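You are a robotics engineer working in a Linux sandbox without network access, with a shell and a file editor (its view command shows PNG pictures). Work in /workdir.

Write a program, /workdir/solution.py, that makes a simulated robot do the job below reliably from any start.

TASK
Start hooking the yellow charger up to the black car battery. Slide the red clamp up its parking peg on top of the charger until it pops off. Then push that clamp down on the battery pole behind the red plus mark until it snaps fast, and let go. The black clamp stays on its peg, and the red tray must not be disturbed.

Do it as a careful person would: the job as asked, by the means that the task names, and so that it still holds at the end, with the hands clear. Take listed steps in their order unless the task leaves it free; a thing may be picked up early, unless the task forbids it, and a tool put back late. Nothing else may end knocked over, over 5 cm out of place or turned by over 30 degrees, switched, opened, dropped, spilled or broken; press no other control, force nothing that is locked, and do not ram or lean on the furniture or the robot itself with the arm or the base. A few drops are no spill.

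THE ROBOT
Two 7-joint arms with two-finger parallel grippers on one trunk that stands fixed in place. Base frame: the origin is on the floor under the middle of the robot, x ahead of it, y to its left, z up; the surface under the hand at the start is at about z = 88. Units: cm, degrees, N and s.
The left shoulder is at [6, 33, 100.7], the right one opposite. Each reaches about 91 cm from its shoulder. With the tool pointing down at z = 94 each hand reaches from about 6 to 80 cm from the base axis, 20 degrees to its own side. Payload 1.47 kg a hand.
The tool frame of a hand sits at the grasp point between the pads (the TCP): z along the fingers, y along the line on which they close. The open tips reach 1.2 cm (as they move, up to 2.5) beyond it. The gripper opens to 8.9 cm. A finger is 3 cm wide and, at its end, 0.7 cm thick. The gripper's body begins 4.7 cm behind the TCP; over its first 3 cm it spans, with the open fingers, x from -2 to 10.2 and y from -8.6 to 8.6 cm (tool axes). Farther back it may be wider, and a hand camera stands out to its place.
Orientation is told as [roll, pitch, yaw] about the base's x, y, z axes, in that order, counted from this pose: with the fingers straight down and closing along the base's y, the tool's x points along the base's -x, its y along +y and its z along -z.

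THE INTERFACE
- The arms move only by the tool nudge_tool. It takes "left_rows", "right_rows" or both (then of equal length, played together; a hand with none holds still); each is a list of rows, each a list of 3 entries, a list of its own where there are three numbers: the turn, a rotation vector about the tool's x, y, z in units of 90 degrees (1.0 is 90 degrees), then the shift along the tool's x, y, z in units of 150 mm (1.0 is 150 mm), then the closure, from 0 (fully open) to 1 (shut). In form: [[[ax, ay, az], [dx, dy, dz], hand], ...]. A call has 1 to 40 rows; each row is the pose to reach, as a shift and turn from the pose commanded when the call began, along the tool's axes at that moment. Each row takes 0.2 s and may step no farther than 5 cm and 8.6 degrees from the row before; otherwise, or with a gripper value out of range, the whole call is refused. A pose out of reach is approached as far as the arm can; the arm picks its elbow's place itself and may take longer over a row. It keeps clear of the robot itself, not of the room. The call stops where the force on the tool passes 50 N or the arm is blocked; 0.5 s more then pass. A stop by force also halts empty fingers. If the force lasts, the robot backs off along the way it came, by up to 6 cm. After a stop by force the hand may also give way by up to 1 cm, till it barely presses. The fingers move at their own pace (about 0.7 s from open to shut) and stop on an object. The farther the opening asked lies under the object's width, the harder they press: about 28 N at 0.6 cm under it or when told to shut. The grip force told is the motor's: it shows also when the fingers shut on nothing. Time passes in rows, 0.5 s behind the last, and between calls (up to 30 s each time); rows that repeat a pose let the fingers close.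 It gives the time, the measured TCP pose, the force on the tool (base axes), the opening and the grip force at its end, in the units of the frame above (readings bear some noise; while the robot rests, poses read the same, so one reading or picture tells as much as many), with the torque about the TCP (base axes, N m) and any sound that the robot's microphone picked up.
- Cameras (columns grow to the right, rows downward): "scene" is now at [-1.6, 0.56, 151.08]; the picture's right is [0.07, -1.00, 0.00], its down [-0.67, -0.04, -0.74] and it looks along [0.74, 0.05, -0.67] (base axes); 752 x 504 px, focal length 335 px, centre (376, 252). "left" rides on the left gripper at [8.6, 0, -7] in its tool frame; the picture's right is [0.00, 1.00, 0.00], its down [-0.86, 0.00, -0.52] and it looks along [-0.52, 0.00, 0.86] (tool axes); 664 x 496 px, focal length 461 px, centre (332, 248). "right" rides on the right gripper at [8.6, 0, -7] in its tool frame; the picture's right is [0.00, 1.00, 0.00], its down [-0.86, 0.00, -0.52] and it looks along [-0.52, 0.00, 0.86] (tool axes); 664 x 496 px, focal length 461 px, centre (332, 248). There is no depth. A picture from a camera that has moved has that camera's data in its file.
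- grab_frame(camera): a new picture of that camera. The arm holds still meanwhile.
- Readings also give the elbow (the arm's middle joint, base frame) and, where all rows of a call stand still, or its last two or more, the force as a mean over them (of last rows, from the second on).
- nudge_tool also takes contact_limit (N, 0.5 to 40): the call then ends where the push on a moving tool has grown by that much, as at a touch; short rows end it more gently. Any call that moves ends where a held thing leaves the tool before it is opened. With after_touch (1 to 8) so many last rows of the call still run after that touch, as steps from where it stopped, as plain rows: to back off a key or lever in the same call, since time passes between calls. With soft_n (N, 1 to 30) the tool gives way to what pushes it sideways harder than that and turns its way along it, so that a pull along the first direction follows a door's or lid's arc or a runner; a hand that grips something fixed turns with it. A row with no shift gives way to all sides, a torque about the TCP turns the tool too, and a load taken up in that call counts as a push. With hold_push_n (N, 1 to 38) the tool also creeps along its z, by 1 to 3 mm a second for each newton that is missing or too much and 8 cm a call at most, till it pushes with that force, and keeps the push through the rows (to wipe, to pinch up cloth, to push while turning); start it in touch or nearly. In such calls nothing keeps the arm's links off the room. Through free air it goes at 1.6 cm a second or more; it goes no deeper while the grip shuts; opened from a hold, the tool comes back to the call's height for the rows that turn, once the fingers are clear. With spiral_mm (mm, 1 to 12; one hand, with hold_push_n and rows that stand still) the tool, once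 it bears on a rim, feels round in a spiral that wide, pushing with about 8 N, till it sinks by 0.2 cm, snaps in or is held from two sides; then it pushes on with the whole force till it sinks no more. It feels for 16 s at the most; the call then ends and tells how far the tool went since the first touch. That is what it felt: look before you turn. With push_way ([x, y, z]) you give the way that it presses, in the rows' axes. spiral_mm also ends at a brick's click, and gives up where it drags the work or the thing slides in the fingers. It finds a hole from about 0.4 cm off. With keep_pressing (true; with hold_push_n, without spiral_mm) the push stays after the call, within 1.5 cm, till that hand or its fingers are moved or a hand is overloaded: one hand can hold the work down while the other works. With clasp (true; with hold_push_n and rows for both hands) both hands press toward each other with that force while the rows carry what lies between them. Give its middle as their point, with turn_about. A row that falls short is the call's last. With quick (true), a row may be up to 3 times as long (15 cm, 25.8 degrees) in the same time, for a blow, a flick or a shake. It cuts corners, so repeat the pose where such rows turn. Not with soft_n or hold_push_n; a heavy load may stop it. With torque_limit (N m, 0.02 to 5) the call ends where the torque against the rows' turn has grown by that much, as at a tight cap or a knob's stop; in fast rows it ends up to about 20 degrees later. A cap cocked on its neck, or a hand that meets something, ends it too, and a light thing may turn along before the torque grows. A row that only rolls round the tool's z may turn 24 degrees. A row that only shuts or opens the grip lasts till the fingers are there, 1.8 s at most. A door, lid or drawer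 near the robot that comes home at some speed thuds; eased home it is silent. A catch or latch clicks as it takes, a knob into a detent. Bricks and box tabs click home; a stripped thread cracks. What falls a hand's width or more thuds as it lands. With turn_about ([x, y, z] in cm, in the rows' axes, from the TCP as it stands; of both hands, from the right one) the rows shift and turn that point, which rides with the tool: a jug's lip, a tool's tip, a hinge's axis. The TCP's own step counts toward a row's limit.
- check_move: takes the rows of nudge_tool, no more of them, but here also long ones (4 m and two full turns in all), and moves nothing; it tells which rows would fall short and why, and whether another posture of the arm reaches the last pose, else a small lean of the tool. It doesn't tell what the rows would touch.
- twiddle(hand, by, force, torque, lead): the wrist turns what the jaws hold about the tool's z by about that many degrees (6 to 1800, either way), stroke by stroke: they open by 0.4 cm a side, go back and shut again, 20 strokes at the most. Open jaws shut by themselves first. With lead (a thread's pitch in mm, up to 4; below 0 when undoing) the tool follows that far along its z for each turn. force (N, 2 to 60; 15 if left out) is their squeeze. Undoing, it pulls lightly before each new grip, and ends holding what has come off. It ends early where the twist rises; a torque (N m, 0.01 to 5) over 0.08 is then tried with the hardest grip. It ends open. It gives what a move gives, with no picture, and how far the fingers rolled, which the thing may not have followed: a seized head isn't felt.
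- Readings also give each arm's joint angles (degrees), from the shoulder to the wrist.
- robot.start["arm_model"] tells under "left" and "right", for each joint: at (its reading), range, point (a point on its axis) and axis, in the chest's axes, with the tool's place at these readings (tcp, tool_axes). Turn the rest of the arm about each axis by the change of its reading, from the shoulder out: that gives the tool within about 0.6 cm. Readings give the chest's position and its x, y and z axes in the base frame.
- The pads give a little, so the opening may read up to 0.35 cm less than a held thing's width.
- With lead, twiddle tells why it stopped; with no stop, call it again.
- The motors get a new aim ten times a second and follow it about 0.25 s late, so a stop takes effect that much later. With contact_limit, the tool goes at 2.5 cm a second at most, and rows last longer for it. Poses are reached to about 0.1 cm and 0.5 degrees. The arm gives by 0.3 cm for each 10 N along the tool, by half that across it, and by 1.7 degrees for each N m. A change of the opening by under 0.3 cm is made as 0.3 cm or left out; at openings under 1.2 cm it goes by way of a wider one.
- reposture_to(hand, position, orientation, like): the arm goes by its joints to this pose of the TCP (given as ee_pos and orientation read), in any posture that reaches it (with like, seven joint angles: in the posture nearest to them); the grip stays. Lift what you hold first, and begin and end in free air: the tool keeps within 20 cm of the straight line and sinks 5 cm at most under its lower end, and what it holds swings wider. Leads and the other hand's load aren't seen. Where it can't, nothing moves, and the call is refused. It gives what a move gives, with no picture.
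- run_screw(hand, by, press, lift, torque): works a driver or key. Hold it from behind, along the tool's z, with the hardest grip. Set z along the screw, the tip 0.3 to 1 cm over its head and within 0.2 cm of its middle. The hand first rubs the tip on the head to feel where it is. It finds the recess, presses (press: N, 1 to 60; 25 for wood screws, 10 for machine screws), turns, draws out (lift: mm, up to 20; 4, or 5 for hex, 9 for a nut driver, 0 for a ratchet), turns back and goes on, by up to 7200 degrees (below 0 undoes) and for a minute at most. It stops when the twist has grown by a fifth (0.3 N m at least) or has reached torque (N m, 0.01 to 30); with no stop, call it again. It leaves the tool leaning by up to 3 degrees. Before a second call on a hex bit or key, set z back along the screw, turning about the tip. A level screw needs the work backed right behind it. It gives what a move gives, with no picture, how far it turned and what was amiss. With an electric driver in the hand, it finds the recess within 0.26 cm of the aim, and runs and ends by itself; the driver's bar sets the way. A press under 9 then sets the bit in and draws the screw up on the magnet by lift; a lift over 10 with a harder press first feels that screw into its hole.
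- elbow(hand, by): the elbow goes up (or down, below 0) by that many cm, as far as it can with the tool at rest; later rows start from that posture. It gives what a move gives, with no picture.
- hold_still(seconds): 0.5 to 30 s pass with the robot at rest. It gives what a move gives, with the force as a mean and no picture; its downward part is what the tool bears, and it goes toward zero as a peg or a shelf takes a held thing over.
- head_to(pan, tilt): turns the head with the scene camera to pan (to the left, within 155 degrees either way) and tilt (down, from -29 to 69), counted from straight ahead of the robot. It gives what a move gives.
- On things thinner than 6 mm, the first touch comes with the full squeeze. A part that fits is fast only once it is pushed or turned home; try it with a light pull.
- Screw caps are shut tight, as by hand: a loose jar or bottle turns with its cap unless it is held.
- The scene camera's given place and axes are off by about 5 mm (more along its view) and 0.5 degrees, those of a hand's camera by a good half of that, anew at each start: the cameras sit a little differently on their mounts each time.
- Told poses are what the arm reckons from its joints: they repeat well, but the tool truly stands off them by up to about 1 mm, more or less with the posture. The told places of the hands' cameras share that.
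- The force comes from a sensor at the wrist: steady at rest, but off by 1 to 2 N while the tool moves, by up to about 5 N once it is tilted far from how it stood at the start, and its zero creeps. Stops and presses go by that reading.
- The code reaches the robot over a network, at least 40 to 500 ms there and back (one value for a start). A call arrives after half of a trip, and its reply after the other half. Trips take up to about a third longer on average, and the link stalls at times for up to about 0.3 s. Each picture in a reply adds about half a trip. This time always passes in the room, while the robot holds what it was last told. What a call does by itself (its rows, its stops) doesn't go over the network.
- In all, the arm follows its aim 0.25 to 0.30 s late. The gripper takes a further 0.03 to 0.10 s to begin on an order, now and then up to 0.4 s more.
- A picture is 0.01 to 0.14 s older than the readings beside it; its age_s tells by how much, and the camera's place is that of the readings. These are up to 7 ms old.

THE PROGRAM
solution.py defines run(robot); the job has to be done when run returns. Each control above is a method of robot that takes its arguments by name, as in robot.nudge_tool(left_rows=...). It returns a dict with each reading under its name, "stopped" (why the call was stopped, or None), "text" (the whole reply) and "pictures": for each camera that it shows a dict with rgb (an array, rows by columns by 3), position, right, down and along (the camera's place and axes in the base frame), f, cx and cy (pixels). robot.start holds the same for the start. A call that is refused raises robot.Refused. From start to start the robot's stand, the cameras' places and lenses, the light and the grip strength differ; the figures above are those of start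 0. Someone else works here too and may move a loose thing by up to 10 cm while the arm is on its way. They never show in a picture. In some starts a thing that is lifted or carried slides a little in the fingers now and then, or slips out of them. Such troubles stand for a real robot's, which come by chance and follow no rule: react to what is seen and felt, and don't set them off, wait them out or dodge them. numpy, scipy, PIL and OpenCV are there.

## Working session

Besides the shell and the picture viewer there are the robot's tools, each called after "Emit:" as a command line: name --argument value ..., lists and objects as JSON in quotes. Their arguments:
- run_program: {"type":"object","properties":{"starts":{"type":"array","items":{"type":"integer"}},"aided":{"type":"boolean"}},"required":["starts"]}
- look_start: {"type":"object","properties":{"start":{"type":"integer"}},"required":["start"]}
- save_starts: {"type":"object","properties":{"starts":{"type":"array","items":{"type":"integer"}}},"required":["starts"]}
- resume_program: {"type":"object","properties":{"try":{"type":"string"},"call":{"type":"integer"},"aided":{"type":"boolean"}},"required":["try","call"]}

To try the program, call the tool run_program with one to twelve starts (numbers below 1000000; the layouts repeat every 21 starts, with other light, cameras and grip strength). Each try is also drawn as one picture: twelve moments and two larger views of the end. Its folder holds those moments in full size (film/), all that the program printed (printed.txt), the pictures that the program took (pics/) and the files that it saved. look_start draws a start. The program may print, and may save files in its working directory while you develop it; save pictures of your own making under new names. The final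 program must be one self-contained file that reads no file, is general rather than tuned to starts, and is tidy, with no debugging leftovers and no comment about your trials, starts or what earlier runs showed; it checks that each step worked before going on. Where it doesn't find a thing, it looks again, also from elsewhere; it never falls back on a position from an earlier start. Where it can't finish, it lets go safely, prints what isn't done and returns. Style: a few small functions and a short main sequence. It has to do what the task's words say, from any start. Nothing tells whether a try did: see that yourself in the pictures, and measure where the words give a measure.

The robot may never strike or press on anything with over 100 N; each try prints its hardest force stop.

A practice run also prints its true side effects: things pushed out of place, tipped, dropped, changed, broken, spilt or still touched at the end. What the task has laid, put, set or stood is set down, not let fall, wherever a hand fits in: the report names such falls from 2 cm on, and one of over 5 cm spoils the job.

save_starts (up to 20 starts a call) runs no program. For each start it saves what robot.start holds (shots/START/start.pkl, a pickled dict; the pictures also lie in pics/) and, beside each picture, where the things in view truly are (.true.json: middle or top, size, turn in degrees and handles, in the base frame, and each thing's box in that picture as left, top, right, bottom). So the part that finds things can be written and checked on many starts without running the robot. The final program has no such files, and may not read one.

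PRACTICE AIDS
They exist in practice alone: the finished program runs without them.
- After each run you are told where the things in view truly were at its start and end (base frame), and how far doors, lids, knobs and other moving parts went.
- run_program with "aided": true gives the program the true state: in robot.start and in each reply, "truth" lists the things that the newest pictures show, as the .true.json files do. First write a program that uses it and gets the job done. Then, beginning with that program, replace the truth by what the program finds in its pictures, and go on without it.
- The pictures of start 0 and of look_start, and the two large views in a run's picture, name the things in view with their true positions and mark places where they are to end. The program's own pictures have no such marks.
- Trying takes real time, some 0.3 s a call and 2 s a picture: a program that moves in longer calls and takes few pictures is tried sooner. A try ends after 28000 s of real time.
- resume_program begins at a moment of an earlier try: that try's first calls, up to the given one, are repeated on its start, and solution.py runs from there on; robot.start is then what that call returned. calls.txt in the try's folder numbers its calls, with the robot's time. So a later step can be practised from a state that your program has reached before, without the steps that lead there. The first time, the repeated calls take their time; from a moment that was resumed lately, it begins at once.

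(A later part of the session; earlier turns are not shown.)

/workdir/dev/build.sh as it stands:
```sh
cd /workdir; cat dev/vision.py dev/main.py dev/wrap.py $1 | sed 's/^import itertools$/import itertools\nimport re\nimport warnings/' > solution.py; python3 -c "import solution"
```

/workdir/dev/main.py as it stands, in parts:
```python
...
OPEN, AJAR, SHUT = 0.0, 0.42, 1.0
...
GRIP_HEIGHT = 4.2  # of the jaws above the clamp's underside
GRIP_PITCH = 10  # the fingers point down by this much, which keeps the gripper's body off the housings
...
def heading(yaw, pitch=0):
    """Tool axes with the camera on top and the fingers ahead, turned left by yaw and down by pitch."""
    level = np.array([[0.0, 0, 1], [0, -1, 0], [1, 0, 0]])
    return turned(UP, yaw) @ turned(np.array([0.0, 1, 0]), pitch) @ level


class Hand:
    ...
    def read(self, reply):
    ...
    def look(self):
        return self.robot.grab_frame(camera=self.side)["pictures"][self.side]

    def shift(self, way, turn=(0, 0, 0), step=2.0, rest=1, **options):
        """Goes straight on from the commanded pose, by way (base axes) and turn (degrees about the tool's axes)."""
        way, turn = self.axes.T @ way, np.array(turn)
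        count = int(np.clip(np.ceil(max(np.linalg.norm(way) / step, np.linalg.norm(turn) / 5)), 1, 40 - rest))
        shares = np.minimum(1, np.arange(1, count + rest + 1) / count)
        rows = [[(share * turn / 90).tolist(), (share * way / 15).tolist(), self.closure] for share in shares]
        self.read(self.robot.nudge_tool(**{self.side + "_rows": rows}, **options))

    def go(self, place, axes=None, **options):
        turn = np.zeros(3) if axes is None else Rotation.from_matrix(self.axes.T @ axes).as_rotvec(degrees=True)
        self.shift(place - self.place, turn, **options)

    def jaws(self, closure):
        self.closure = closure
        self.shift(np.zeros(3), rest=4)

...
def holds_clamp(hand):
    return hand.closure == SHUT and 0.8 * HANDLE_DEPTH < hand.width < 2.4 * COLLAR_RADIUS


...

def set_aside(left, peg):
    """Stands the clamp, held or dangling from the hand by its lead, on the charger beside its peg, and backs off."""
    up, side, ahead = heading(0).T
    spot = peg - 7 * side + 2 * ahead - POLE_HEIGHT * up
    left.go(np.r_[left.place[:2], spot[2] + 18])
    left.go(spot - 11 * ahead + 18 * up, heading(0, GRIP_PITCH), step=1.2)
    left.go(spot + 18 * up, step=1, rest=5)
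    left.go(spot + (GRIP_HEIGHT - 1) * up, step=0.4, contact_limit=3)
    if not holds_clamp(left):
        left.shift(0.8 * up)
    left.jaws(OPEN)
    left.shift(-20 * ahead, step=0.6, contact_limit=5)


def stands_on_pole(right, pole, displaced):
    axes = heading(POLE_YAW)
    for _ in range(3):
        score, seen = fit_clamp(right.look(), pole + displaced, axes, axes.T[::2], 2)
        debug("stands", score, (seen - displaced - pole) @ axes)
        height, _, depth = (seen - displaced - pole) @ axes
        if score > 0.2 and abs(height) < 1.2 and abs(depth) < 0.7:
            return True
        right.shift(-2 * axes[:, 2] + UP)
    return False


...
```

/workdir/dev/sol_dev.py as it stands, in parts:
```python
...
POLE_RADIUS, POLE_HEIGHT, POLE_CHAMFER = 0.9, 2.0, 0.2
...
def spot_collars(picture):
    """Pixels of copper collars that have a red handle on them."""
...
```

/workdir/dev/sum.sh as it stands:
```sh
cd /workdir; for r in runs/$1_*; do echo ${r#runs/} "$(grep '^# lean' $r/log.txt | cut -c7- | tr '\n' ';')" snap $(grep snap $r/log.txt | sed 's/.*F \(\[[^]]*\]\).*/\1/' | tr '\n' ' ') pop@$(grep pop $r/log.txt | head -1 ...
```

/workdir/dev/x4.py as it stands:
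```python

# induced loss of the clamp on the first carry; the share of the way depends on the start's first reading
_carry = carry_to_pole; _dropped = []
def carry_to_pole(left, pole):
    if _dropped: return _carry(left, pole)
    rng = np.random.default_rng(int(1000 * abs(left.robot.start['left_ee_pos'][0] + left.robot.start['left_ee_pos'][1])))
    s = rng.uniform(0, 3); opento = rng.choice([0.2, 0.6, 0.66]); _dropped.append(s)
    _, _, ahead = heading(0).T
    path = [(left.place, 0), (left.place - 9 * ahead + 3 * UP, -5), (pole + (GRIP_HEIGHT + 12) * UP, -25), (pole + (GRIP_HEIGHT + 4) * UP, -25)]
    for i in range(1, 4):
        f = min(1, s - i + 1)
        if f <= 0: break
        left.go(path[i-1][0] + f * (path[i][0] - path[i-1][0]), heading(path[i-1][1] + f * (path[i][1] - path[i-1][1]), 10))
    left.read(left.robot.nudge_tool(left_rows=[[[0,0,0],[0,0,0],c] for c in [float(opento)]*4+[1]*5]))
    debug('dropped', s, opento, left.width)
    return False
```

Emit:
run_program --starts '[48,57,58,59,60,61]'

```text
start 48: the program ran to its end; ended at 94 s after 49 calls; force stops 0; side effects: none; picture: runs/033_start48/film.png
truly, at the start (base frame, cm): plus clamp peg middle [79.6, 12.0, 108.0], turned -90.0 degrees; battery plus pole middle [68.6, -21.0, 106.5], turned -90.0 degrees; minus clamp middle [79.6, 4.0, 113.3], turned -90.0 degrees; parts tray middle [42.6, 32.0, 89.5], turned -86.0 degrees
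truly, at the end (base frame, cm): plus clamp peg middle [79.6, 12.0, 108.0], turned -90.0 degrees; battery plus pole middle [68.6, -21.0, 106.5], turned -90.0 degrees; minus clamp middle [79.6, 4.0, 113.3], turned -90.0 degrees; parts tray middle [42.6, 32.0, 89.5], turned -86.0 degrees; plus lead middle [67.7, -18.5, 109.6]; plus clamp middle [68.6, -21.0, 111.8], turned -115.0 degrees; minus lead middle [82.1, -8.1, 112.9]; charger mode switch middle [68.0, 24.0, 97.5], turned to 0.0 degrees (shut 0.0, open 120.0); spray can middle [80.9, -50.6, 157.7], turned -93.0 degrees; spray can middle [80.9, -42.3, 157.7], turned -86.0 degrees; spray can middle [80.3, -33.4, 157.7], turned -90.0 degrees; spark plug box middle [77.4, 17.5, 151.5], turned -91.0 degrees
truly, parts that move: charger mode switch turns from 0 (shut) to 120 (open) degrees: 0 at the start, 0 to 0 on the way, 0 at the end; load test key slides from 0 (shut) to 4 (open) mm: -0 at the start, -0 to -0 on the way, -0 at the end; ignition key slides from 0 (shut) to 4 (open) mm: -0 at the start, -0 to -0 on the way, -0 at the end; chamber air valve turns from 0 (shut) to 90 (open) degrees: -0 at the start, -0 to -0 on the way, -0 at the end; spark chamber hood turns from 0 (shut) to 88 (open) degrees: -0 at the start, -0 to -0 on the way, -0 at the end
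The red clamp is fast on the plus pole.

start 57: the program ran to its end; ended at 87 s after 45 calls; force stops 0; side effects: none; picture: runs/033_start57/film.png
truly, at the start (base frame, cm): plus clamp peg middle [79.6, 17.0, 108.0], turned -90.0 degrees; battery plus pole middle [68.6, -16.0, 106.5], turned -90.0 degrees; minus clamp middle [79.6, 9.0, 113.3], turned -90.0 degrees; parts tray middle [42.6, 37.0, 89.5], turned -86.0 degrees
truly, at the end (base frame, cm): plus clamp peg middle [79.6, 17.0, 108.0], turned -90.0 degrees; battery plus pole middle [68.6, -16.0, 106.5], turned -90.0 degrees; minus clamp middle [79.6, 9.0, 113.3], turned -90.0 degrees; parts tray middle [42.6, 37.0, 89.5], turned -86.0 degrees; plus lead middle [67.8, -13.5, 109.5]; plus clamp middle [68.6, -16.0, 111.8], turned -115.0 degrees; minus lead middle [82.1, -3.1, 112.9]; load test key middle [67.7, 11.0, 94.2], slid to -0.0 (shut 0.0, open 0.4); charger mode switch middle [68.0, 29.0, 97.5], turned to 0.0 degrees (shut 0.0, open 120.0); spray can middle [80.9, -37.3, 157.7], turned -86.0 degrees; spray can middle [80.3, -28.4, 157.7], turned -90.0 degrees
truly, parts that move: charger mode switch turns from 0 (shut) to 120 (open) degrees: 0 at the start, 0 to 0 on the way, 0 at the end; load test key slides from 0 (shut) to 4 (open) mm: -0 at the start, -0 to -0 on the way, -0 at the end; ignition key slides from 0 (shut) to 4 (open) mm: -0 at the start, -0 to -0 on the way, -0 at the end
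The red clamp is fast on the plus pole.

start 58: the program ran to its end; ended at 88 s after 49 calls; force stops 0; side effects: none; picture: runs/033_start58/film.png
truly, at the start (base frame, cm): plus clamp peg middle [84.6, 17.0, 108.0], turned -90.0 degrees; battery plus pole middle [73.6, -16.0, 106.5], turned -90.0 degrees; minus clamp middle [84.6, 9.0, 113.3], turned -90.0 degrees; parts tray middle [47.6, 37.0, 89.5], turned -86.0 degrees
truly, at the end (base frame, cm): plus clamp peg middle [84.6, 17.0, 108.0], turned -90.0 degrees; battery plus pole middle [73.6, -16.0, 106.5], turned -90.0 degrees; minus clamp middle [84.6, 9.0, 113.3], turned -90.0 degrees; parts tray middle [47.6, 37.0, 89.5], turned -86.0 degrees; plus lead middle [72.7, -13.5, 109.5]; plus clamp middle [73.6, -16.0, 111.8], turned -115.0 degrees; minus lead middle [87.1, -3.1, 112.9]; charger mode switch middle [73.0, 29.0, 97.5], turned to 0.0 degrees (shut 0.0, open 120.0)
truly, parts that move: charger mode switch turns from 0 (shut) to 120 (open) degrees: 0 at the start, 0 to 0 on the way, 0 at the end; load test key slides from 0 (shut) to 4 (open) mm: -0 at the start, -0 to -0 on the way, -0 at the end; ignition key slides from 0 (shut) to 4 (open) mm: -0 at the start, -0 to -0 on the way, -0 at the end
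The red clamp is fast on the plus pole.

start 59: the program ran to its end; ended at 101 s after 49 calls; force stops 0; side effects: none; picture: runs/033_start59/film.png
truly, at the start (base frame, cm): plus clamp peg middle [79.6, 17.0, 108.0], turned -90.0 degrees; battery plus pole middle [68.6, -16.0, 106.5], turned -90.0 degrees; minus clamp middle [79.6, 9.0, 113.3], turned -90.0 degrees; parts tray middle [42.6, 37.0, 89.5], turned -86.0 degrees
truly, at the end (base frame, cm): plus clamp peg middle [79.6, 17.0, 108.0], turned -90.0 degrees; battery plus pole middle [68.6, -16.0, 106.5], turned -90.0 degrees; minus clamp middle [79.6, 9.0, 113.3], turned -90.0 degrees; parts tray middle [42.6, 37.0, 89.5], turned -86.0 degrees; plus lead middle [67.5, -13.3, 109.5]; plus clamp middle [68.6, -16.0, 111.8], turned -114.0 degrees; minus lead middle [82.1, -3.1, 112.9]; load test key middle [67.7, 11.0, 94.2], slid to -0.0 (shut 0.0, open 0.4); charger mode switch middle [68.0, 29.0, 97.5], turned to 0.0 degrees (shut 0.0, open 120.0); spray can middle [80.9, -37.3, 157.7], turned -86.0 degrees; spray can middle [80.9, -45.6, 157.7], turned -93.0 degrees; spray can middle [80.3, -28.4, 157.7], turned -90.0 degrees
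truly, parts that move: charger mode switch turns from 0 (shut) to 120 (open) degrees: 0 at the start, 0 to 0 on the way, 0 at the end; load test key slides from 0 (shut) to 4 (open) mm: -0 at the start, -0 to -0 on the way, -0 at the end
The red clamp is fast on the plus pole.

start 60: the program ran to its end; ended at 89 s after 47 calls; force stops 0; side effects: none; picture: runs/033_start60/film.png
truly, at the start (base frame, cm): plus clamp peg middle [84.6, 17.0, 108.0], turned -90.0 degrees; battery plus pole middle [73.6, -16.0, 106.5], turned -90.0 degrees; minus clamp middle [84.6, 9.0, 113.3], turned -90.0 degrees; parts tray middle [47.6, 37.0, 89.5], turned -86.0 degrees
truly, at the end (base frame, cm): plus clamp peg middle [84.6, 17.0, 108.0], turned -90.0 degrees; battery plus pole middle [73.6, -16.0, 106.5], turned -90.0 degrees; minus clamp middle [84.6, 9.0, 113.3], turned -90.0 degrees; parts tray middle [47.6, 37.0, 89.5], turned -86.0 degrees; plus lead middle [72.8, -13.5, 109.5]; plus clamp middle [73.6, -16.0, 111.8], turned -115.0 degrees; minus lead middle [87.1, -3.1, 112.9]; load test key middle [72.7, 11.0, 94.2], slid to -0.0 (shut 0.0, open 0.4); charger mode switch middle [73.0, 29.0, 97.5], turned to 0.0 degrees (shut 0.0, open 120.0)
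truly, parts that move: charger mode switch turns from 0 (shut) to 120 (open) degrees: 0 at the start, 0 to 0 on the way, 0 at the end; load test key slides from 0 (shut) to 4 (open) mm: -0 at the start, -0 to -0 on the way, -0 at the end; ignition key slides from 0 (shut) to 4 (open) mm: -0 at the start, -0 to -0 on the way, -0 at the end
The red clamp is fast on the plus pole.

start 61: the program ran to its end; ended at 98 s after 44 calls; force stops 0; side effects: none; picture: runs/033_start61/film.png
truly, at the start (base frame, cm): plus clamp peg middle [79.6, 17.0, 108.0], turned -90.0 degrees; battery plus pole middle [68.6, -16.0, 106.5], turned -90.0 degrees; minus clamp middle [79.6, 9.0, 113.3], turned -90.0 degrees; parts tray middle [42.6, 37.0, 89.5], turned -86.0 degrees
truly, at the end (base frame, cm): plus clamp peg middle [79.6, 17.0, 108.0], turned -90.0 degrees; battery plus pole middle [68.6, -16.0, 106.5], turned -90.0 degrees; minus clamp middle [79.6, 9.0, 113.3], turned -90.0 degrees; parts tray middle [42.6, 37.0, 89.5], turned -86.0 degrees; plus lead middle [67.8, -13.5, 109.5]; plus clamp middle [68.6, -16.0, 111.8], turned -114.0 degrees; minus lead middle [82.1, -3.1, 112.9]; charger mode switch middle [68.0, 29.0, 97.5], turned to 0.0 degrees (shut 0.0, open 120.0); spray can middle [80.9, -37.3, 157.7], turned -86.0 degrees; spray can middle [80.3, -28.4, 157.7], turned -90.0 degrees
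truly, parts that move: charger mode switch turns from 0 (shut) to 120 (open) degrees: 0 at the start, 0 to 0 on the way, 0 at the end; load test key slides from 0 (shut) to 4 (open) mm: -0 at the start, -0 to -0 on the way, -0 at the end
The red clamp is fast on the plus pole.
```

```bash
cd /workdir && sh dev/sum.sh 033; sh dev/build.sh dev/x4.py
```

```text
033_start48  0.33 [-4.26  0.   -0.07] 1.5; snap [4.0, -2.9, 24.0] pop@118.76 rel [-1.3, -1.2, 0.0] stands 0.41 [0.28 0.   0.04]
033_start57  0.29 [-4.3   0.   -0.16] 0.0; snap [1.5, -3.9, 20.7] pop@118.56 rel [-2.6, -0.2, 3.6] stands 0.41 [ 0.28 -0.    0.08]
033_start58  0.26 [-4.3   0.   -0.16] 0.0; snap [3.6, -5.3, 26.8] pop@118.07 rel [2.7, -5.3, 2.2] stands 0.41 [0.64 0.   0.  ]
033_start59  0.24 [-4.56 -0.    0.  ] 2.5; 0.26 [-4.51  0.   -0.14] 0.0; snap [5.1, -2.1, 23.2] pop@117.96 rel [-0.2, 2.4, 3.2] stands 0.42 [ 0.6  -0.    0.06]
033_start60  0.33 [-4.74 -0.   -0.14] 0.0; snap [2.9, -1.4, 21.7] pop@118.51 rel [-1.9, 2.2, 1.9] stands 0.39 [ 0.24 -0.    0.04]
033_start61  0.34 [-4.78  0.   -0.11] 1.75; snap [0.4, 0.0, 18.9] pop@118.66 rel [-1.7, 2.7, 2.2] stands 0.39 [0.3 0.  0. ]
```

Emit:
run_program --starts '[0,1,2,3,4,5]' --aided true

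```text
start 0: the program ran to its end; ended at 181 s after 80 calls; force stops 0; side effects: none; picture: runs/034_start0/film.png
truly, at the start (base frame, cm): plus clamp peg middle [79.6, 12.0, 108.0], turned -90.0 degrees; battery plus pole middle [68.6, -21.0, 106.5], turned -90.0 degrees; minus clamp middle [79.6, 4.0, 113.3], turned -90.0 degrees; parts tray middle [42.6, 32.0, 89.5], turned -86.0 degrees
truly, at the end (base frame, cm): plus clamp peg middle [79.6, 12.0, 108.0], turned -90.0 degrees; battery plus pole middle [68.6, -21.0, 106.5], turned -90.0 degrees; minus clamp middle [79.6, 4.0, 113.3], turned -90.0 degrees; parts tray middle [42.6, 32.0, 89.5], turned -86.0 degrees; plus lead middle [67.9, -18.7, 109.3]; plus clamp middle [68.6, -21.0, 111.8], turned -113.0 degrees; minus lead middle [82.1, -8.1, 112.9]; charger mode switch middle [68.0, 24.0, 97.5], turned to 0.0 degrees (shut 0.0, open 120.0)
truly, parts that move: charger mode switch turns from 0 (shut) to 120 (open) degrees: 0 at the start, 0 to 0 on the way, 0 at the end; load test key slides from 0 (shut) to 4 (open) mm: -0 at the start, -0 to -0 on the way, -0 at the end; ignition key slides from 0 (shut) to 4 (open) mm: -0 at the start, -0 to -0 on the way, -0 at the end; chamber air valve turns from 0 (shut) to 90 (open) degrees: -0 at the start, -0 to -0 on the way, -0 at the end; spark chamber hood turns from 0 (shut) to 88 (open) degrees: -0 at the start, -0 to -0 on the way, -0 at the end
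The red clamp is fast on the plus pole.

start 1: the program ran to its end; ended at 196 s after 85 calls; force stops 0; side effects: none; picture: runs/034_start1/film.png
truly, at the start (base frame, cm): battery plus pole middle [73.6, -16.0, 106.5], turned -90.0 degrees; minus clamp middle [84.6, 9.0, 113.3], turned -90.0 degrees; parts tray middle [47.6, 37.0, 89.5], turned -86.0 degrees
truly, at the end (base frame, cm): plus clamp peg middle [84.6, 17.0, 108.0], turned -90.0 degrees; battery plus pole middle [73.6, -16.0, 106.5], turned -90.0 degrees; minus clamp middle [84.6, 9.0, 113.3], turned -90.0 degrees; parts tray middle [47.6, 37.0, 89.5], turned -86.0 degrees; plus lead middle [73.0, -13.7, 109.2]; plus clamp middle [73.6, -16.0, 111.8], turned -110.0 degrees; minus lead middle [87.1, -3.1, 112.9]; charger mode switch middle [73.0, 29.0, 97.5], turned to 0.0 degrees (shut 0.0, open 120.0); spray can middle [85.9, -45.6, 157.7], turned -93.0 degrees; spray can middle [85.9, -37.3, 157.7], turned -86.0 degrees; spray can middle [85.3, -28.4, 157.7], turned -90.0 degrees
truly, parts that move: charger mode switch turns from 0 (shut) to 120 (open) degrees: 0 at the start, 0 to 0 on the way, 0 at the end; load test key slides from 0 (shut) to 4 (open) mm: -0 at the start, -0 to -0 on the way, -0 at the end; ignition key slides from 0 (shut) to 4 (open) mm: -0 at the start, -0 to -0 on the way, -0 at the end; chamber air valve turns from 0 (shut) to 90 (open) degrees: -0 at the start, -0 to -0 on the way, -0 at the end; spark chamber hood turns from 0 (shut) to 88 (open) degrees: -0 at the start, -0 to -0 on the way, -0 at the end
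The red clamp is fast on the plus pole.

start 2: the program ran to its end; ended at 111 s after 50 calls; force stops 0; side effects: booster plus lead is still touched; picture: runs/034_start2/film.png
truly, at the start (base frame, cm): battery plus pole middle [68.6, -16.0, 106.5], turned -90.0 degrees; minus clamp middle [79.6, 9.0, 113.3], turned -90.0 degrees; parts tray middle [42.6, 37.0, 89.5], turned -86.0 degrees
truly, at the end (base frame, cm): plus clamp peg middle [79.6, 17.0, 108.0], turned -90.0 degrees; battery plus pole middle [68.6, -16.0, 106.5], turned -90.0 degrees; minus clamp middle [79.6, 9.0, 113.3], turned -90.0 degrees; parts tray middle [42.6, 37.0, 89.5], turned -86.0 degrees; plus lead middle [61.1, 8.7, 117.5]; charger mode switch middle [68.0, 29.0, 97.5], turned to 0.0 degrees (shut 0.0, open 120.0); minus lead middle [82.1, -3.1, 112.9]; spray can middle [80.9, -37.3, 157.7], turned -86.0 degrees; spray can middle [80.9, -45.5, 157.7], turned -93.0 degrees
truly, parts that move: charger mode switch turns from 0 (shut) to 120 (open) degrees: 0 at the start, 0 to 0 on the way, 0 at the end; load test key slides from 0 (shut) to 4 (open) mm: -0 at the start, -0 to -0 on the way, -0 at the end; ignition key slides from 0 (shut) to 4 (open) mm: -0 at the start, -0 to -0 on the way, -0 at the end; spark chamber hood turns from 0 (shut) to 88 (open) degrees: -0 at the start, -0 to -0 on the way, -0 at the end; chamber air valve turns from 0 (shut) to 90 (open) degrees: -0 at the start, -0 to -0 on the way, -0 at the end
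Not done: the red clamp or the plus mark was not found

start 3: the program ran to its end; ended at 194 s after 78 calls; force stops 0; side effects: none; picture: runs/034_start3/film.png
truly, at the start (base frame, cm): plus clamp peg middle [79.6, 12.0, 108.0], turned -90.0 degrees; battery plus pole middle [68.6, -21.0, 106.5], turned -90.0 degrees; minus clamp middle [79.6, 4.0, 113.3], turned -90.0 degrees; parts tray middle [42.6, 32.0, 89.5], turned -86.0 degrees; chamber air valve middle [59.0, 60.4, 101.8], turned to -0.0 degrees (shut 0.0, open 90.0)
truly, at the end (base frame, cm): plus clamp peg middle [79.6, 12.0, 108.0], turned -90.0 degrees; battery plus pole middle [68.6, -21.0, 106.5], turned -90.0 degrees; minus clamp middle [79.6, 4.0, 113.3], turned -90.0 degrees; parts tray middle [42.6, 32.0, 89.5], turned -86.0 degrees; plus lead middle [67.9, -18.6, 109.3]; plus clamp middle [68.6, -21.0, 111.8], turned -113.0 degrees; minus lead middle [82.1, -8.1, 112.9]; charger mode switch middle [68.0, 24.0, 97.5], turned to 0.0 degrees (shut 0.0, open 120.0)
truly, parts that move: chamber air valve turns from 0 (shut) to 90 (open) degrees: -0 at the start, -0 to -0 on the way, -0 at the end; charger mode switch turns from 0 (shut) to 120 (open) degrees: 0 at the start, 0 to 0 on the way, 0 at the end; load test key slides from 0 (shut) to 4 (open) mm: -0 at the start, -0 to -0 on the way, -0 at the end; ignition key slides from 0 (shut) to 4 (open) mm: -0 at the start, -0 to -0 on the way, -0 at the end; spark chamber hood turns from 0 (shut) to 88 (open) degrees: -0 at the start, -0 to -0 on the way, -0 at the end
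The red clamp is fast on the plus pole.

start 4: the program ran to its end; ended at 87 s after 50 calls; force stops 0; side effects: booster plus lead is still touched; picture: runs/034_start4/film.png
truly, at the start (base frame, cm): battery plus pole middle [73.6, -16.0, 106.5], turned -90.0 degrees; minus clamp middle [84.6, 9.0, 113.3], turned -90.0 degrees; parts tray middle [47.6, 37.0, 89.5], turned -86.0 degrees
truly, at the end (base frame, cm): plus clamp peg middle [84.6, 17.0, 108.0], turned -90.0 degrees; battery plus pole middle [73.6, -16.0, 106.5], turned -90.0 degrees; minus clamp middle [84.6, 9.0, 113.3], turned -90.0 degrees; parts tray middle [47.6, 37.0, 89.5], turned -86.0 degrees; plus lead middle [63.8, 8.8, 117.3]; spark plug box middle [82.4, 22.5, 151.5], turned -91.0 degrees; spark plug box middle [82.6, 27.6, 151.5], turned -90.0 degrees; charger mode switch middle [73.0, 29.0, 97.5], turned to 0.0 degrees (shut 0.0, open 120.0); spark plug box middle [82.7, 42.7, 151.5], turned -91.0 degrees; spark plug box middle [88.5, 22.5, 151.5], turned -93.0 degrees; spark plug box middle [88.6, 27.5, 151.5], turned -93.0 degrees; spark plug box middle [88.8, 32.4, 151.5], turned -87.0 degrees; spark plug box middle [82.3, 47.6, 151.5], turned -92.0 degrees; spark plug box middle [88.6, 37.7, 151.5], turned -87.0 degrees
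truly, parts that move: charger mode switch turns from 0 (shut) to 120 (open) degrees: 0 at the start, 0 to 0 on the way, 0 at the end; load test key slides from 0 (shut) to 4 (open) mm: -0 at the start, -0 to -0 on the way, -0 at the end; chamber air valve turns from 0 (shut) to 90 (open) degrees: -0 at the start, -0 to -0 on the way, -0 at the end; ignition key slides from 0 (shut) to 4 (open) mm: -0 at the start, -0 to -0 on the way, -0 at the end; spark chamber hood turns from 0 (shut) to 88 (open) degrees: -0 at the start, -0 to -0 on the way, -0 at the end
Not done: the red clamp or the plus mark was not found

start 5: the program ran to its end; ended at 165 s after 80 calls; force stops 0; side effects: none; picture: runs/034_start5/film.png
truly, at the start (base frame, cm): plus clamp peg middle [79.6, 17.0, 108.0], turned -90.0 degrees; battery plus pole middle [68.6, -16.0, 106.5], turned -90.0 degrees; minus clamp middle [79.6, 9.0, 113.3], turned -90.0 degrees; parts tray middle [42.6, 37.0, 89.5], turned -86.0 degrees
truly, at the end (base frame, cm): plus clamp peg middle [79.6, 17.0, 108.0], turned -90.0 degrees; battery plus pole middle [68.6, -16.0, 106.5], turned -90.0 degrees; minus clamp middle [79.6, 9.0, 113.3], turned -90.0 degrees; parts tray middle [42.6, 37.0, 89.5], turned -86.0 degrees; plus lead middle [67.8, -13.6, 109.3]; plus clamp middle [68.6, -16.0, 111.8], turned -114.0 degrees; minus lead middle [82.1, -3.1, 112.9]; charger mode switch middle [68.0, 29.0, 97.5], turned to 0.0 degrees (shut 0.0, open 120.0); spray can middle [80.9, -45.6, 157.7], turned -93.0 degrees; spray can middle [80.9, -37.3, 157.7], turned -86.0 degrees; spray can middle [80.3, -28.4, 157.7], turned -90.0 degrees
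truly, parts that move: charger mode switch turns from 0 (shut) to 120 (open) degrees: 0 at the start, 0 to 0 on the way, 0 at the end; load test key slides from 0 (shut) to 4 (open) mm: -0 at the start, -0 to -0 on the way, -0 at the end; ignition key slides from 0 (shut) to 4 (open) mm: -0 at the start, -0 to -0 on the way, -0 at the end; spark chamber hood turns from 0 (shut) to 88 (open) degrees: -0 at the start, -0 to -0 on the way, -0 at the end; chamber air valve turns from 0 (shut) to 90 (open) degrees: -0 at the start, -0 to -0 on the way, -0 at the end
The red clamp is fast on the plus pole.
```

```bash
cd /workdir && for s in 0 1 2 3 4 5; do echo == $s; grep -E 'dropped|set_aside' runs/034_start$s/log.txt | cut -c1-210; done
```

```text
== 0
# dropped 2.47 0.2 0.0
28 set_aside l 59.2 [68.81, -21.16, 124.55] F [-1.7, 0.7, 0.1] w 0.0 [-24.8, 9.9, 0.2] T [0.09, 0.12, 0.11] q [75, 57, -67, 56, 50, 12, 0] 
29 set_aside l 67.0 [71.17, 19.17, 124.42] F [-1.3, 0.3, 0.1] w 0.0 [0.1, 10.4, -0.2] T [0.04, 0.15, -0.05] q [87, 20, -75, 107, 48, -11, -25] 
30 set_aside l 71.1 [82.06, 19.04, 124.51] F [-1.8, 0.5, 0.2] w 0.0 [-0.0, 10.4, -0.2] T [0.03, 0.15, -0.08] q [50, 35, -49, 78, 48, -2, -21] 
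31 set_aside l 76.2 [82.18, 19.2, 116.88] F [-1.6, 0.7, 2.3] w 0.0 [-0.0, 10.4, -0.2] T [-0.01, 0.23, -0.08] q [37, 33, -25, 86, 44, -17, -26] ["stopped in row 22 (left hand): the force on the tool changed by a
32 set_aside l 77.4 [82.18, 19.06, 117.71] F [-1.7, 0.6, 0.7] w 0.0 [-0.0, 10.3, -0.2] T [0.0, 0.14, -0.07] q [39, 33, -28, 85, 45, -15, -26] 
33 set_aside l 79.8 [82.12, 19.08, 117.68] F [-1.8, 0.6, 1.2] w 8.89 [0.1, 10.2, -0.2] T [-0.01, 0.16, -0.05] q [39, 33, -28, 85, 45, -15, -26] 
34 set_aside l 88.9 [62.13, 19.2, 117.7] F [-1.5, 0.8, 1.6] w 8.89 [0.1, 10.2, -0.2] T [-0.01, 0.22, -0.08] q [54, -2, -22, 127, 57, -39, -44] 
== 1
# dropped 2.69 0.66 0.0
28 set_aside l 62.9 [74.03, -16.23, 124.54] F [1.1, 1.5, -2.1] w 0.0 [-25.1, 10.1, 0.2] T [-0.05, -0.14, -0.18] q [65, 56, -61, 50, 59, 12, -12] 
29 set_aside l 71.5 [75.45, 24.33, 124.64] F [0.8, 0.0, -1.6] w 0.0 [-0.1, 10.0, 0.3] T [0.0, -0.02, 0.0] q [45, 15, -31, 95, 64, -13, -53] 
30 set_aside l 75.7 [86.53, 24.24, 124.55] F [0.4, 0.0, -1.7] w 0.0 [-0.2, 10.0, 0.3] T [0.01, -0.05, 0.02] q [36, 41, -42, 64, 59, 3, -33] 
31 set_aside l 81.0 [86.44, 24.27, 116.72] F [0.9, 0.1, 0.5] w 0.0 [-0.2, 10.0, 0.2] T [-0.04, 0.05, 0.01] q [15, 39, 0, 65, 73, -16, -70] ["stopped in row 22 (left hand): the force on the tool changed by as mu
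32 set_aside l 82.4 [86.43, 24.28, 117.53] F [0.8, 0.1, -0.6] w 0.0 [-0.1, 10.1, 0.2] T [-0.03, 0.03, 0.02] q [24, 40, -15, 65, 79, -10, -67] 
33 set_aside l 84.9 [86.44, 24.24, 117.54] F [0.7, 0.5, -0.1] w 8.88 [-0.2, 10.0, 0.2] T [-0.05, 0.07, -0.03] q [24, 40, -15, 65, 79, -10, -67] 
34 set_aside l 94.1 [66.46, 24.2, 117.59] F [0.9, 0.4, -0.2] w 8.88 [-0.0, 10.2, -0.2] T [-0.04, 0.05, -0.01] q [-15, 0, 35, 127, 38, -32, -30] 
== 2
# dropped 0.92 0.6 0.0
26 set_aside l 56.0 [71.62, 17.02, 124.63] F [1.5, -4.0, -2.8] w 0.0 [-4.6, 10.1, 0.2] T [0.19, -0.22, 0.58] q [36, 10, -10, 94, 79, -21, -73] 
27 set_aside l 58.5 [70.47, 24.17, 124.5] F [1.2, -4.4, -3.2] w 0.0 [-0.3, 10.1, -0.1] T [0.24, -0.26, 0.62] q [31, 4, -11, 105, 67, -21, -61] 
28 set_aside l 62.8 [81.59, 24.25, 124.57] F [1.0, -4.3, -3.5] w 0.0 [-0.3, 10.0, -0.1] T [0.23, -0.33, 0.6] q [46, 32, -46, 77, 75, 0, -52] 
29 set_aside l 65.9 [81.58, 24.16, 121.24] F [1.2, -3.9, -3.4] w 0.0 [0.1, 10.5, -0.2] T [0.2, -0.34, 0.58] q [40, 31, -33, 76, 89, -6, -71] ["stopped in row 11 (left hand): the force on the tool changed by as 
30 set_aside l 67.2 [81.52, 24.19, 122.12] F [1.1, -4.5, -2.9] w 0.0 [0.1, 10.4, -0.1] T [0.22, -0.26, 0.64] q [42, 31, -37, 78, 82, -5, -63] 
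31 set_aside l 69.7 [81.52, 24.18, 122.06] F [1.0, -4.6, -2.8] w 8.87 [0.2, 10.2, 0.1] T [0.2, -0.25, 0.67] q [41, 30, -36, 77, 83, -6, -64] 
32 set_aside l 79.0 [61.51, 24.31, 122.0] F [1.6, -4.5, -2.9] w 8.87 [0.1, 10.1, -0.2] T [0.22, -0.24, 0.67] q [127, 26, -119, 113, 140, -2, -117] 
== 3
# dropped 2.56 0.6 0.0
28 set_aside l 66.1 [68.75, -21.11, 124.32] F [0.8, 0.5, -1.5] w 0.0 [-24.7, 10.0, 0.4] T [0.01, -0.15, 0.02] q [75, 56, -67, 56, 50, 11, 0] 
29 set_aside l 74.1 [70.98, 19.06, 124.2] F [0.4, -0.3, 0.2] w 0.0 [-0.3, 9.8, 0.0] T [0.0, -0.03, 0.05] q [86, 18, -72, 107, 48, -14, -27] 
30 set_aside l 78.2 [81.92, 19.07, 124.24] F [0.2, -0.4, 0.6] w 0.0 [-0.1, 9.9, 0.0] T [0.0, 0.03, 0.06] q [49, 34, -47, 79, 48, -4, -22] 
31 set_aside l 83.5 [81.8, 19.04, 116.67] F [0.4, -0.6, 1.3] w 0.0 [-0.0, 10.0, -0.1] T [-0.05, 0.02, 0.08] q [36, 32, -24, 87, 42, -18, -25] ["stopped in row 22 (left hand): the force on the tool changed by as
32 set_aside l 84.8 [81.85, 19.11, 117.51] F [0.2, -0.4, 0.3] w 0.0 [-0.1, 9.9, -0.1] T [-0.02, 0.01, 0.08] q [37, 32, -26, 86, 43, -17, -26] 
33 set_aside l 87.4 [81.85, 19.06, 117.46] F [0.2, -0.3, 0.2] w 8.88 [-0.2, 10.0, -0.1] T [-0.04, 0.0, 0.08] q [37, 32, -26, 86, 43, -17, -26] 
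34 set_aside l 96.7 [61.91, 19.05, 117.49] F [0.2, -0.3, 0.2] w 8.88 [-0.1, 10.0, -0.0] T [-0.03, 0.0, 0.09] q [52, -2, -20, 128, 56, -39, -43] 
== 4
# dropped 0.74 0.66 0.0
26 set_aside l 46.0 [78.29, 17.02, 124.31] F [-2.0, -2.0, -2.3] w 0.0 [-3.5, 9.8, 0.4] T [0.07, -0.18, 0.26] q [55, 27, -44, 86, 63, -7, -43] 
27 set_aside l 48.1 [76.38, 24.3, 124.17] F [-2.1, -2.4, -2.4] w 0.0 [-0.3, 10.1, -0.3] T [0.11, -0.16, 0.24] q [39, 16, -26, 94, 59, -14, -48] 
28 set_aside l 52.0 [87.34, 24.29, 124.25] F [-2.4, -1.9, -2.2] w 0.0 [-0.3, 10.0, -0.4] T [0.08, -0.17, 0.17] q [33, 42, -39, 62, 55, 3, -29] 
29 set_aside l 54.6 [87.4, 24.31, 121.18] F [-2.5, -2.0, -1.7] w 0.0 [-0.4, 10.1, -0.4] T [0.07, -0.13, 0.22] q [32, 42, -34, 64, 63, -1, -39] ["stopped in row 10 (left hand): the force on the tool changed by a
30 set_aside l 55.6 [87.42, 24.3, 121.96] F [-2.6, -2.3, -2.0] w 0.0 [-0.4, 10.1, -0.4] T [0.08, -0.17, 0.25] q [32, 43, -36, 63, 61, 0, -37] 
31 set_aside l 57.8 [87.43, 24.34, 122.01] F [-2.5, -2.3, -1.9] w 8.87 [0.1, 10.2, -0.2] T [0.05, -0.14, 0.24] q [33, 43, -38, 63, 60, 0, -35] 
32 set_aside l 66.7 [67.43, 24.34, 122.0] F [-2.3, -1.9, -1.9] w 8.87 [-0.0, 10.1, -0.1] T [0.06, -0.12, 0.2] q [16, 0, 5, 118, 53, -26, -46] 
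== 5
# dropped 2.96 0.2 2.29
28 set_aside l 53.8 [69.02, -16.16, 124.52] F [1.4, -0.6, -1.3] w 2.29 [-24.8, 10.2, 0.2] T [0.04, -0.06, 0.02] q [75, 42, -54, 71, 37, 1, -4] 
29 set_aside l 61.4 [71.25, 23.93, 124.48] F [0.3, -1.6, -0.7] w 2.29 [0.1, 10.0, 0.1] T [0.05, -0.02, 0.23] q [84, 11, -74, 112, 32, -15, -18] 
30 set_aside l 65.3 [82.22, 23.97, 124.47] F [0.2, -1.6, -0.9] w 2.26 [0.0, 10.0, 0.1] T [0.05, -0.04, 0.22] q [34, 26, -31, 85, 18, -8, -4] 
31 set_aside l 70.8 [82.26, 23.89, 115.55] F [0.8, -1.6, 0.5] w 2.26 [-0.0, 10.1, -0.0] T [0.01, 0.01, 0.21] q [27, 29, -22, 94, 16, -21, -3] ["stopped in row 25 (left hand): the force on the tool changed by as
32 set_aside l 73.1 [82.26, 23.91, 115.56] F [0.3, -1.5, 0.4] w 8.88 [-0.0, 10.0, -0.0] T [0.03, 0.03, 0.21] q [27, 29, -22, 94, 16, -21, -3] 
33 set_aside l 82.0 [62.21, 23.91, 115.56] F [0.1, -1.3, 0.4] w 8.88 [-0.1, 10.1, -0.1] T [0.02, 0.03, 0.18] q [47, -5, -23, 136, 40, -38, -31] 
```

View /workdir/runs/034_start2/film.png

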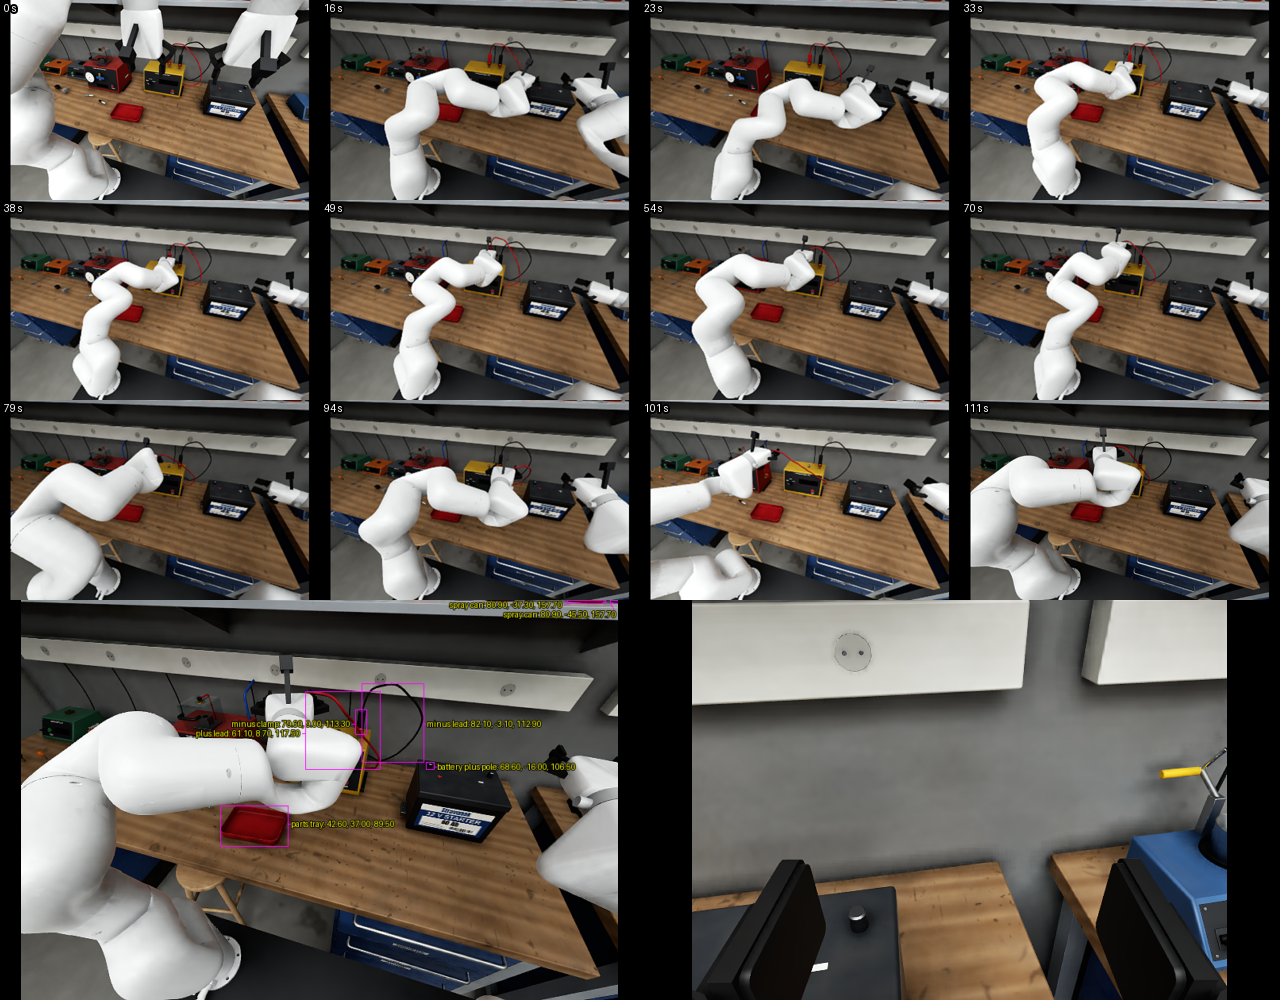

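```bash
cd /workdir && python3 - <<'E'
s=open('dev/main.py').read()
i=s.index('def set_aside'); j=s.index('def stands_on_pole')
s=s[:i]+'''def set_aside(left, peg):
    """Stands the clamp, held or dangling from the hand by its lead, on the charger beside its peg, and backs off."""
    up, side, ahead = heading(0).T
    spot = peg - 7 * side + 2 * ahead - POLE_HEIGHT * up
    for _ in range(3):
        left.go(np.r_[left.place[:2], spot[2] + 18])
        left.go(spot - 11 * ahead + 18 * up, heading(0, GRIP_PITCH), step=1.2)
        left.go(spot + 18 * up, step=1, rest=5)
        left.go(spot + (GRIP_HEIGHT - 1) * up, step=0.4, contact_limit=6)
        if not holds_clamp(left):
            left.shift(0.8 * up)
        left.jaws(OPEN)
        left.shift(-20 * ahead, step=0.6, contact_limit=6)
        if spot_collars(left.look()):
            return


'''+s[j:]
open('dev/main.py','w').write(s)
E
sh dev/build.sh dev/x4.py
```

```text
(no output)
```

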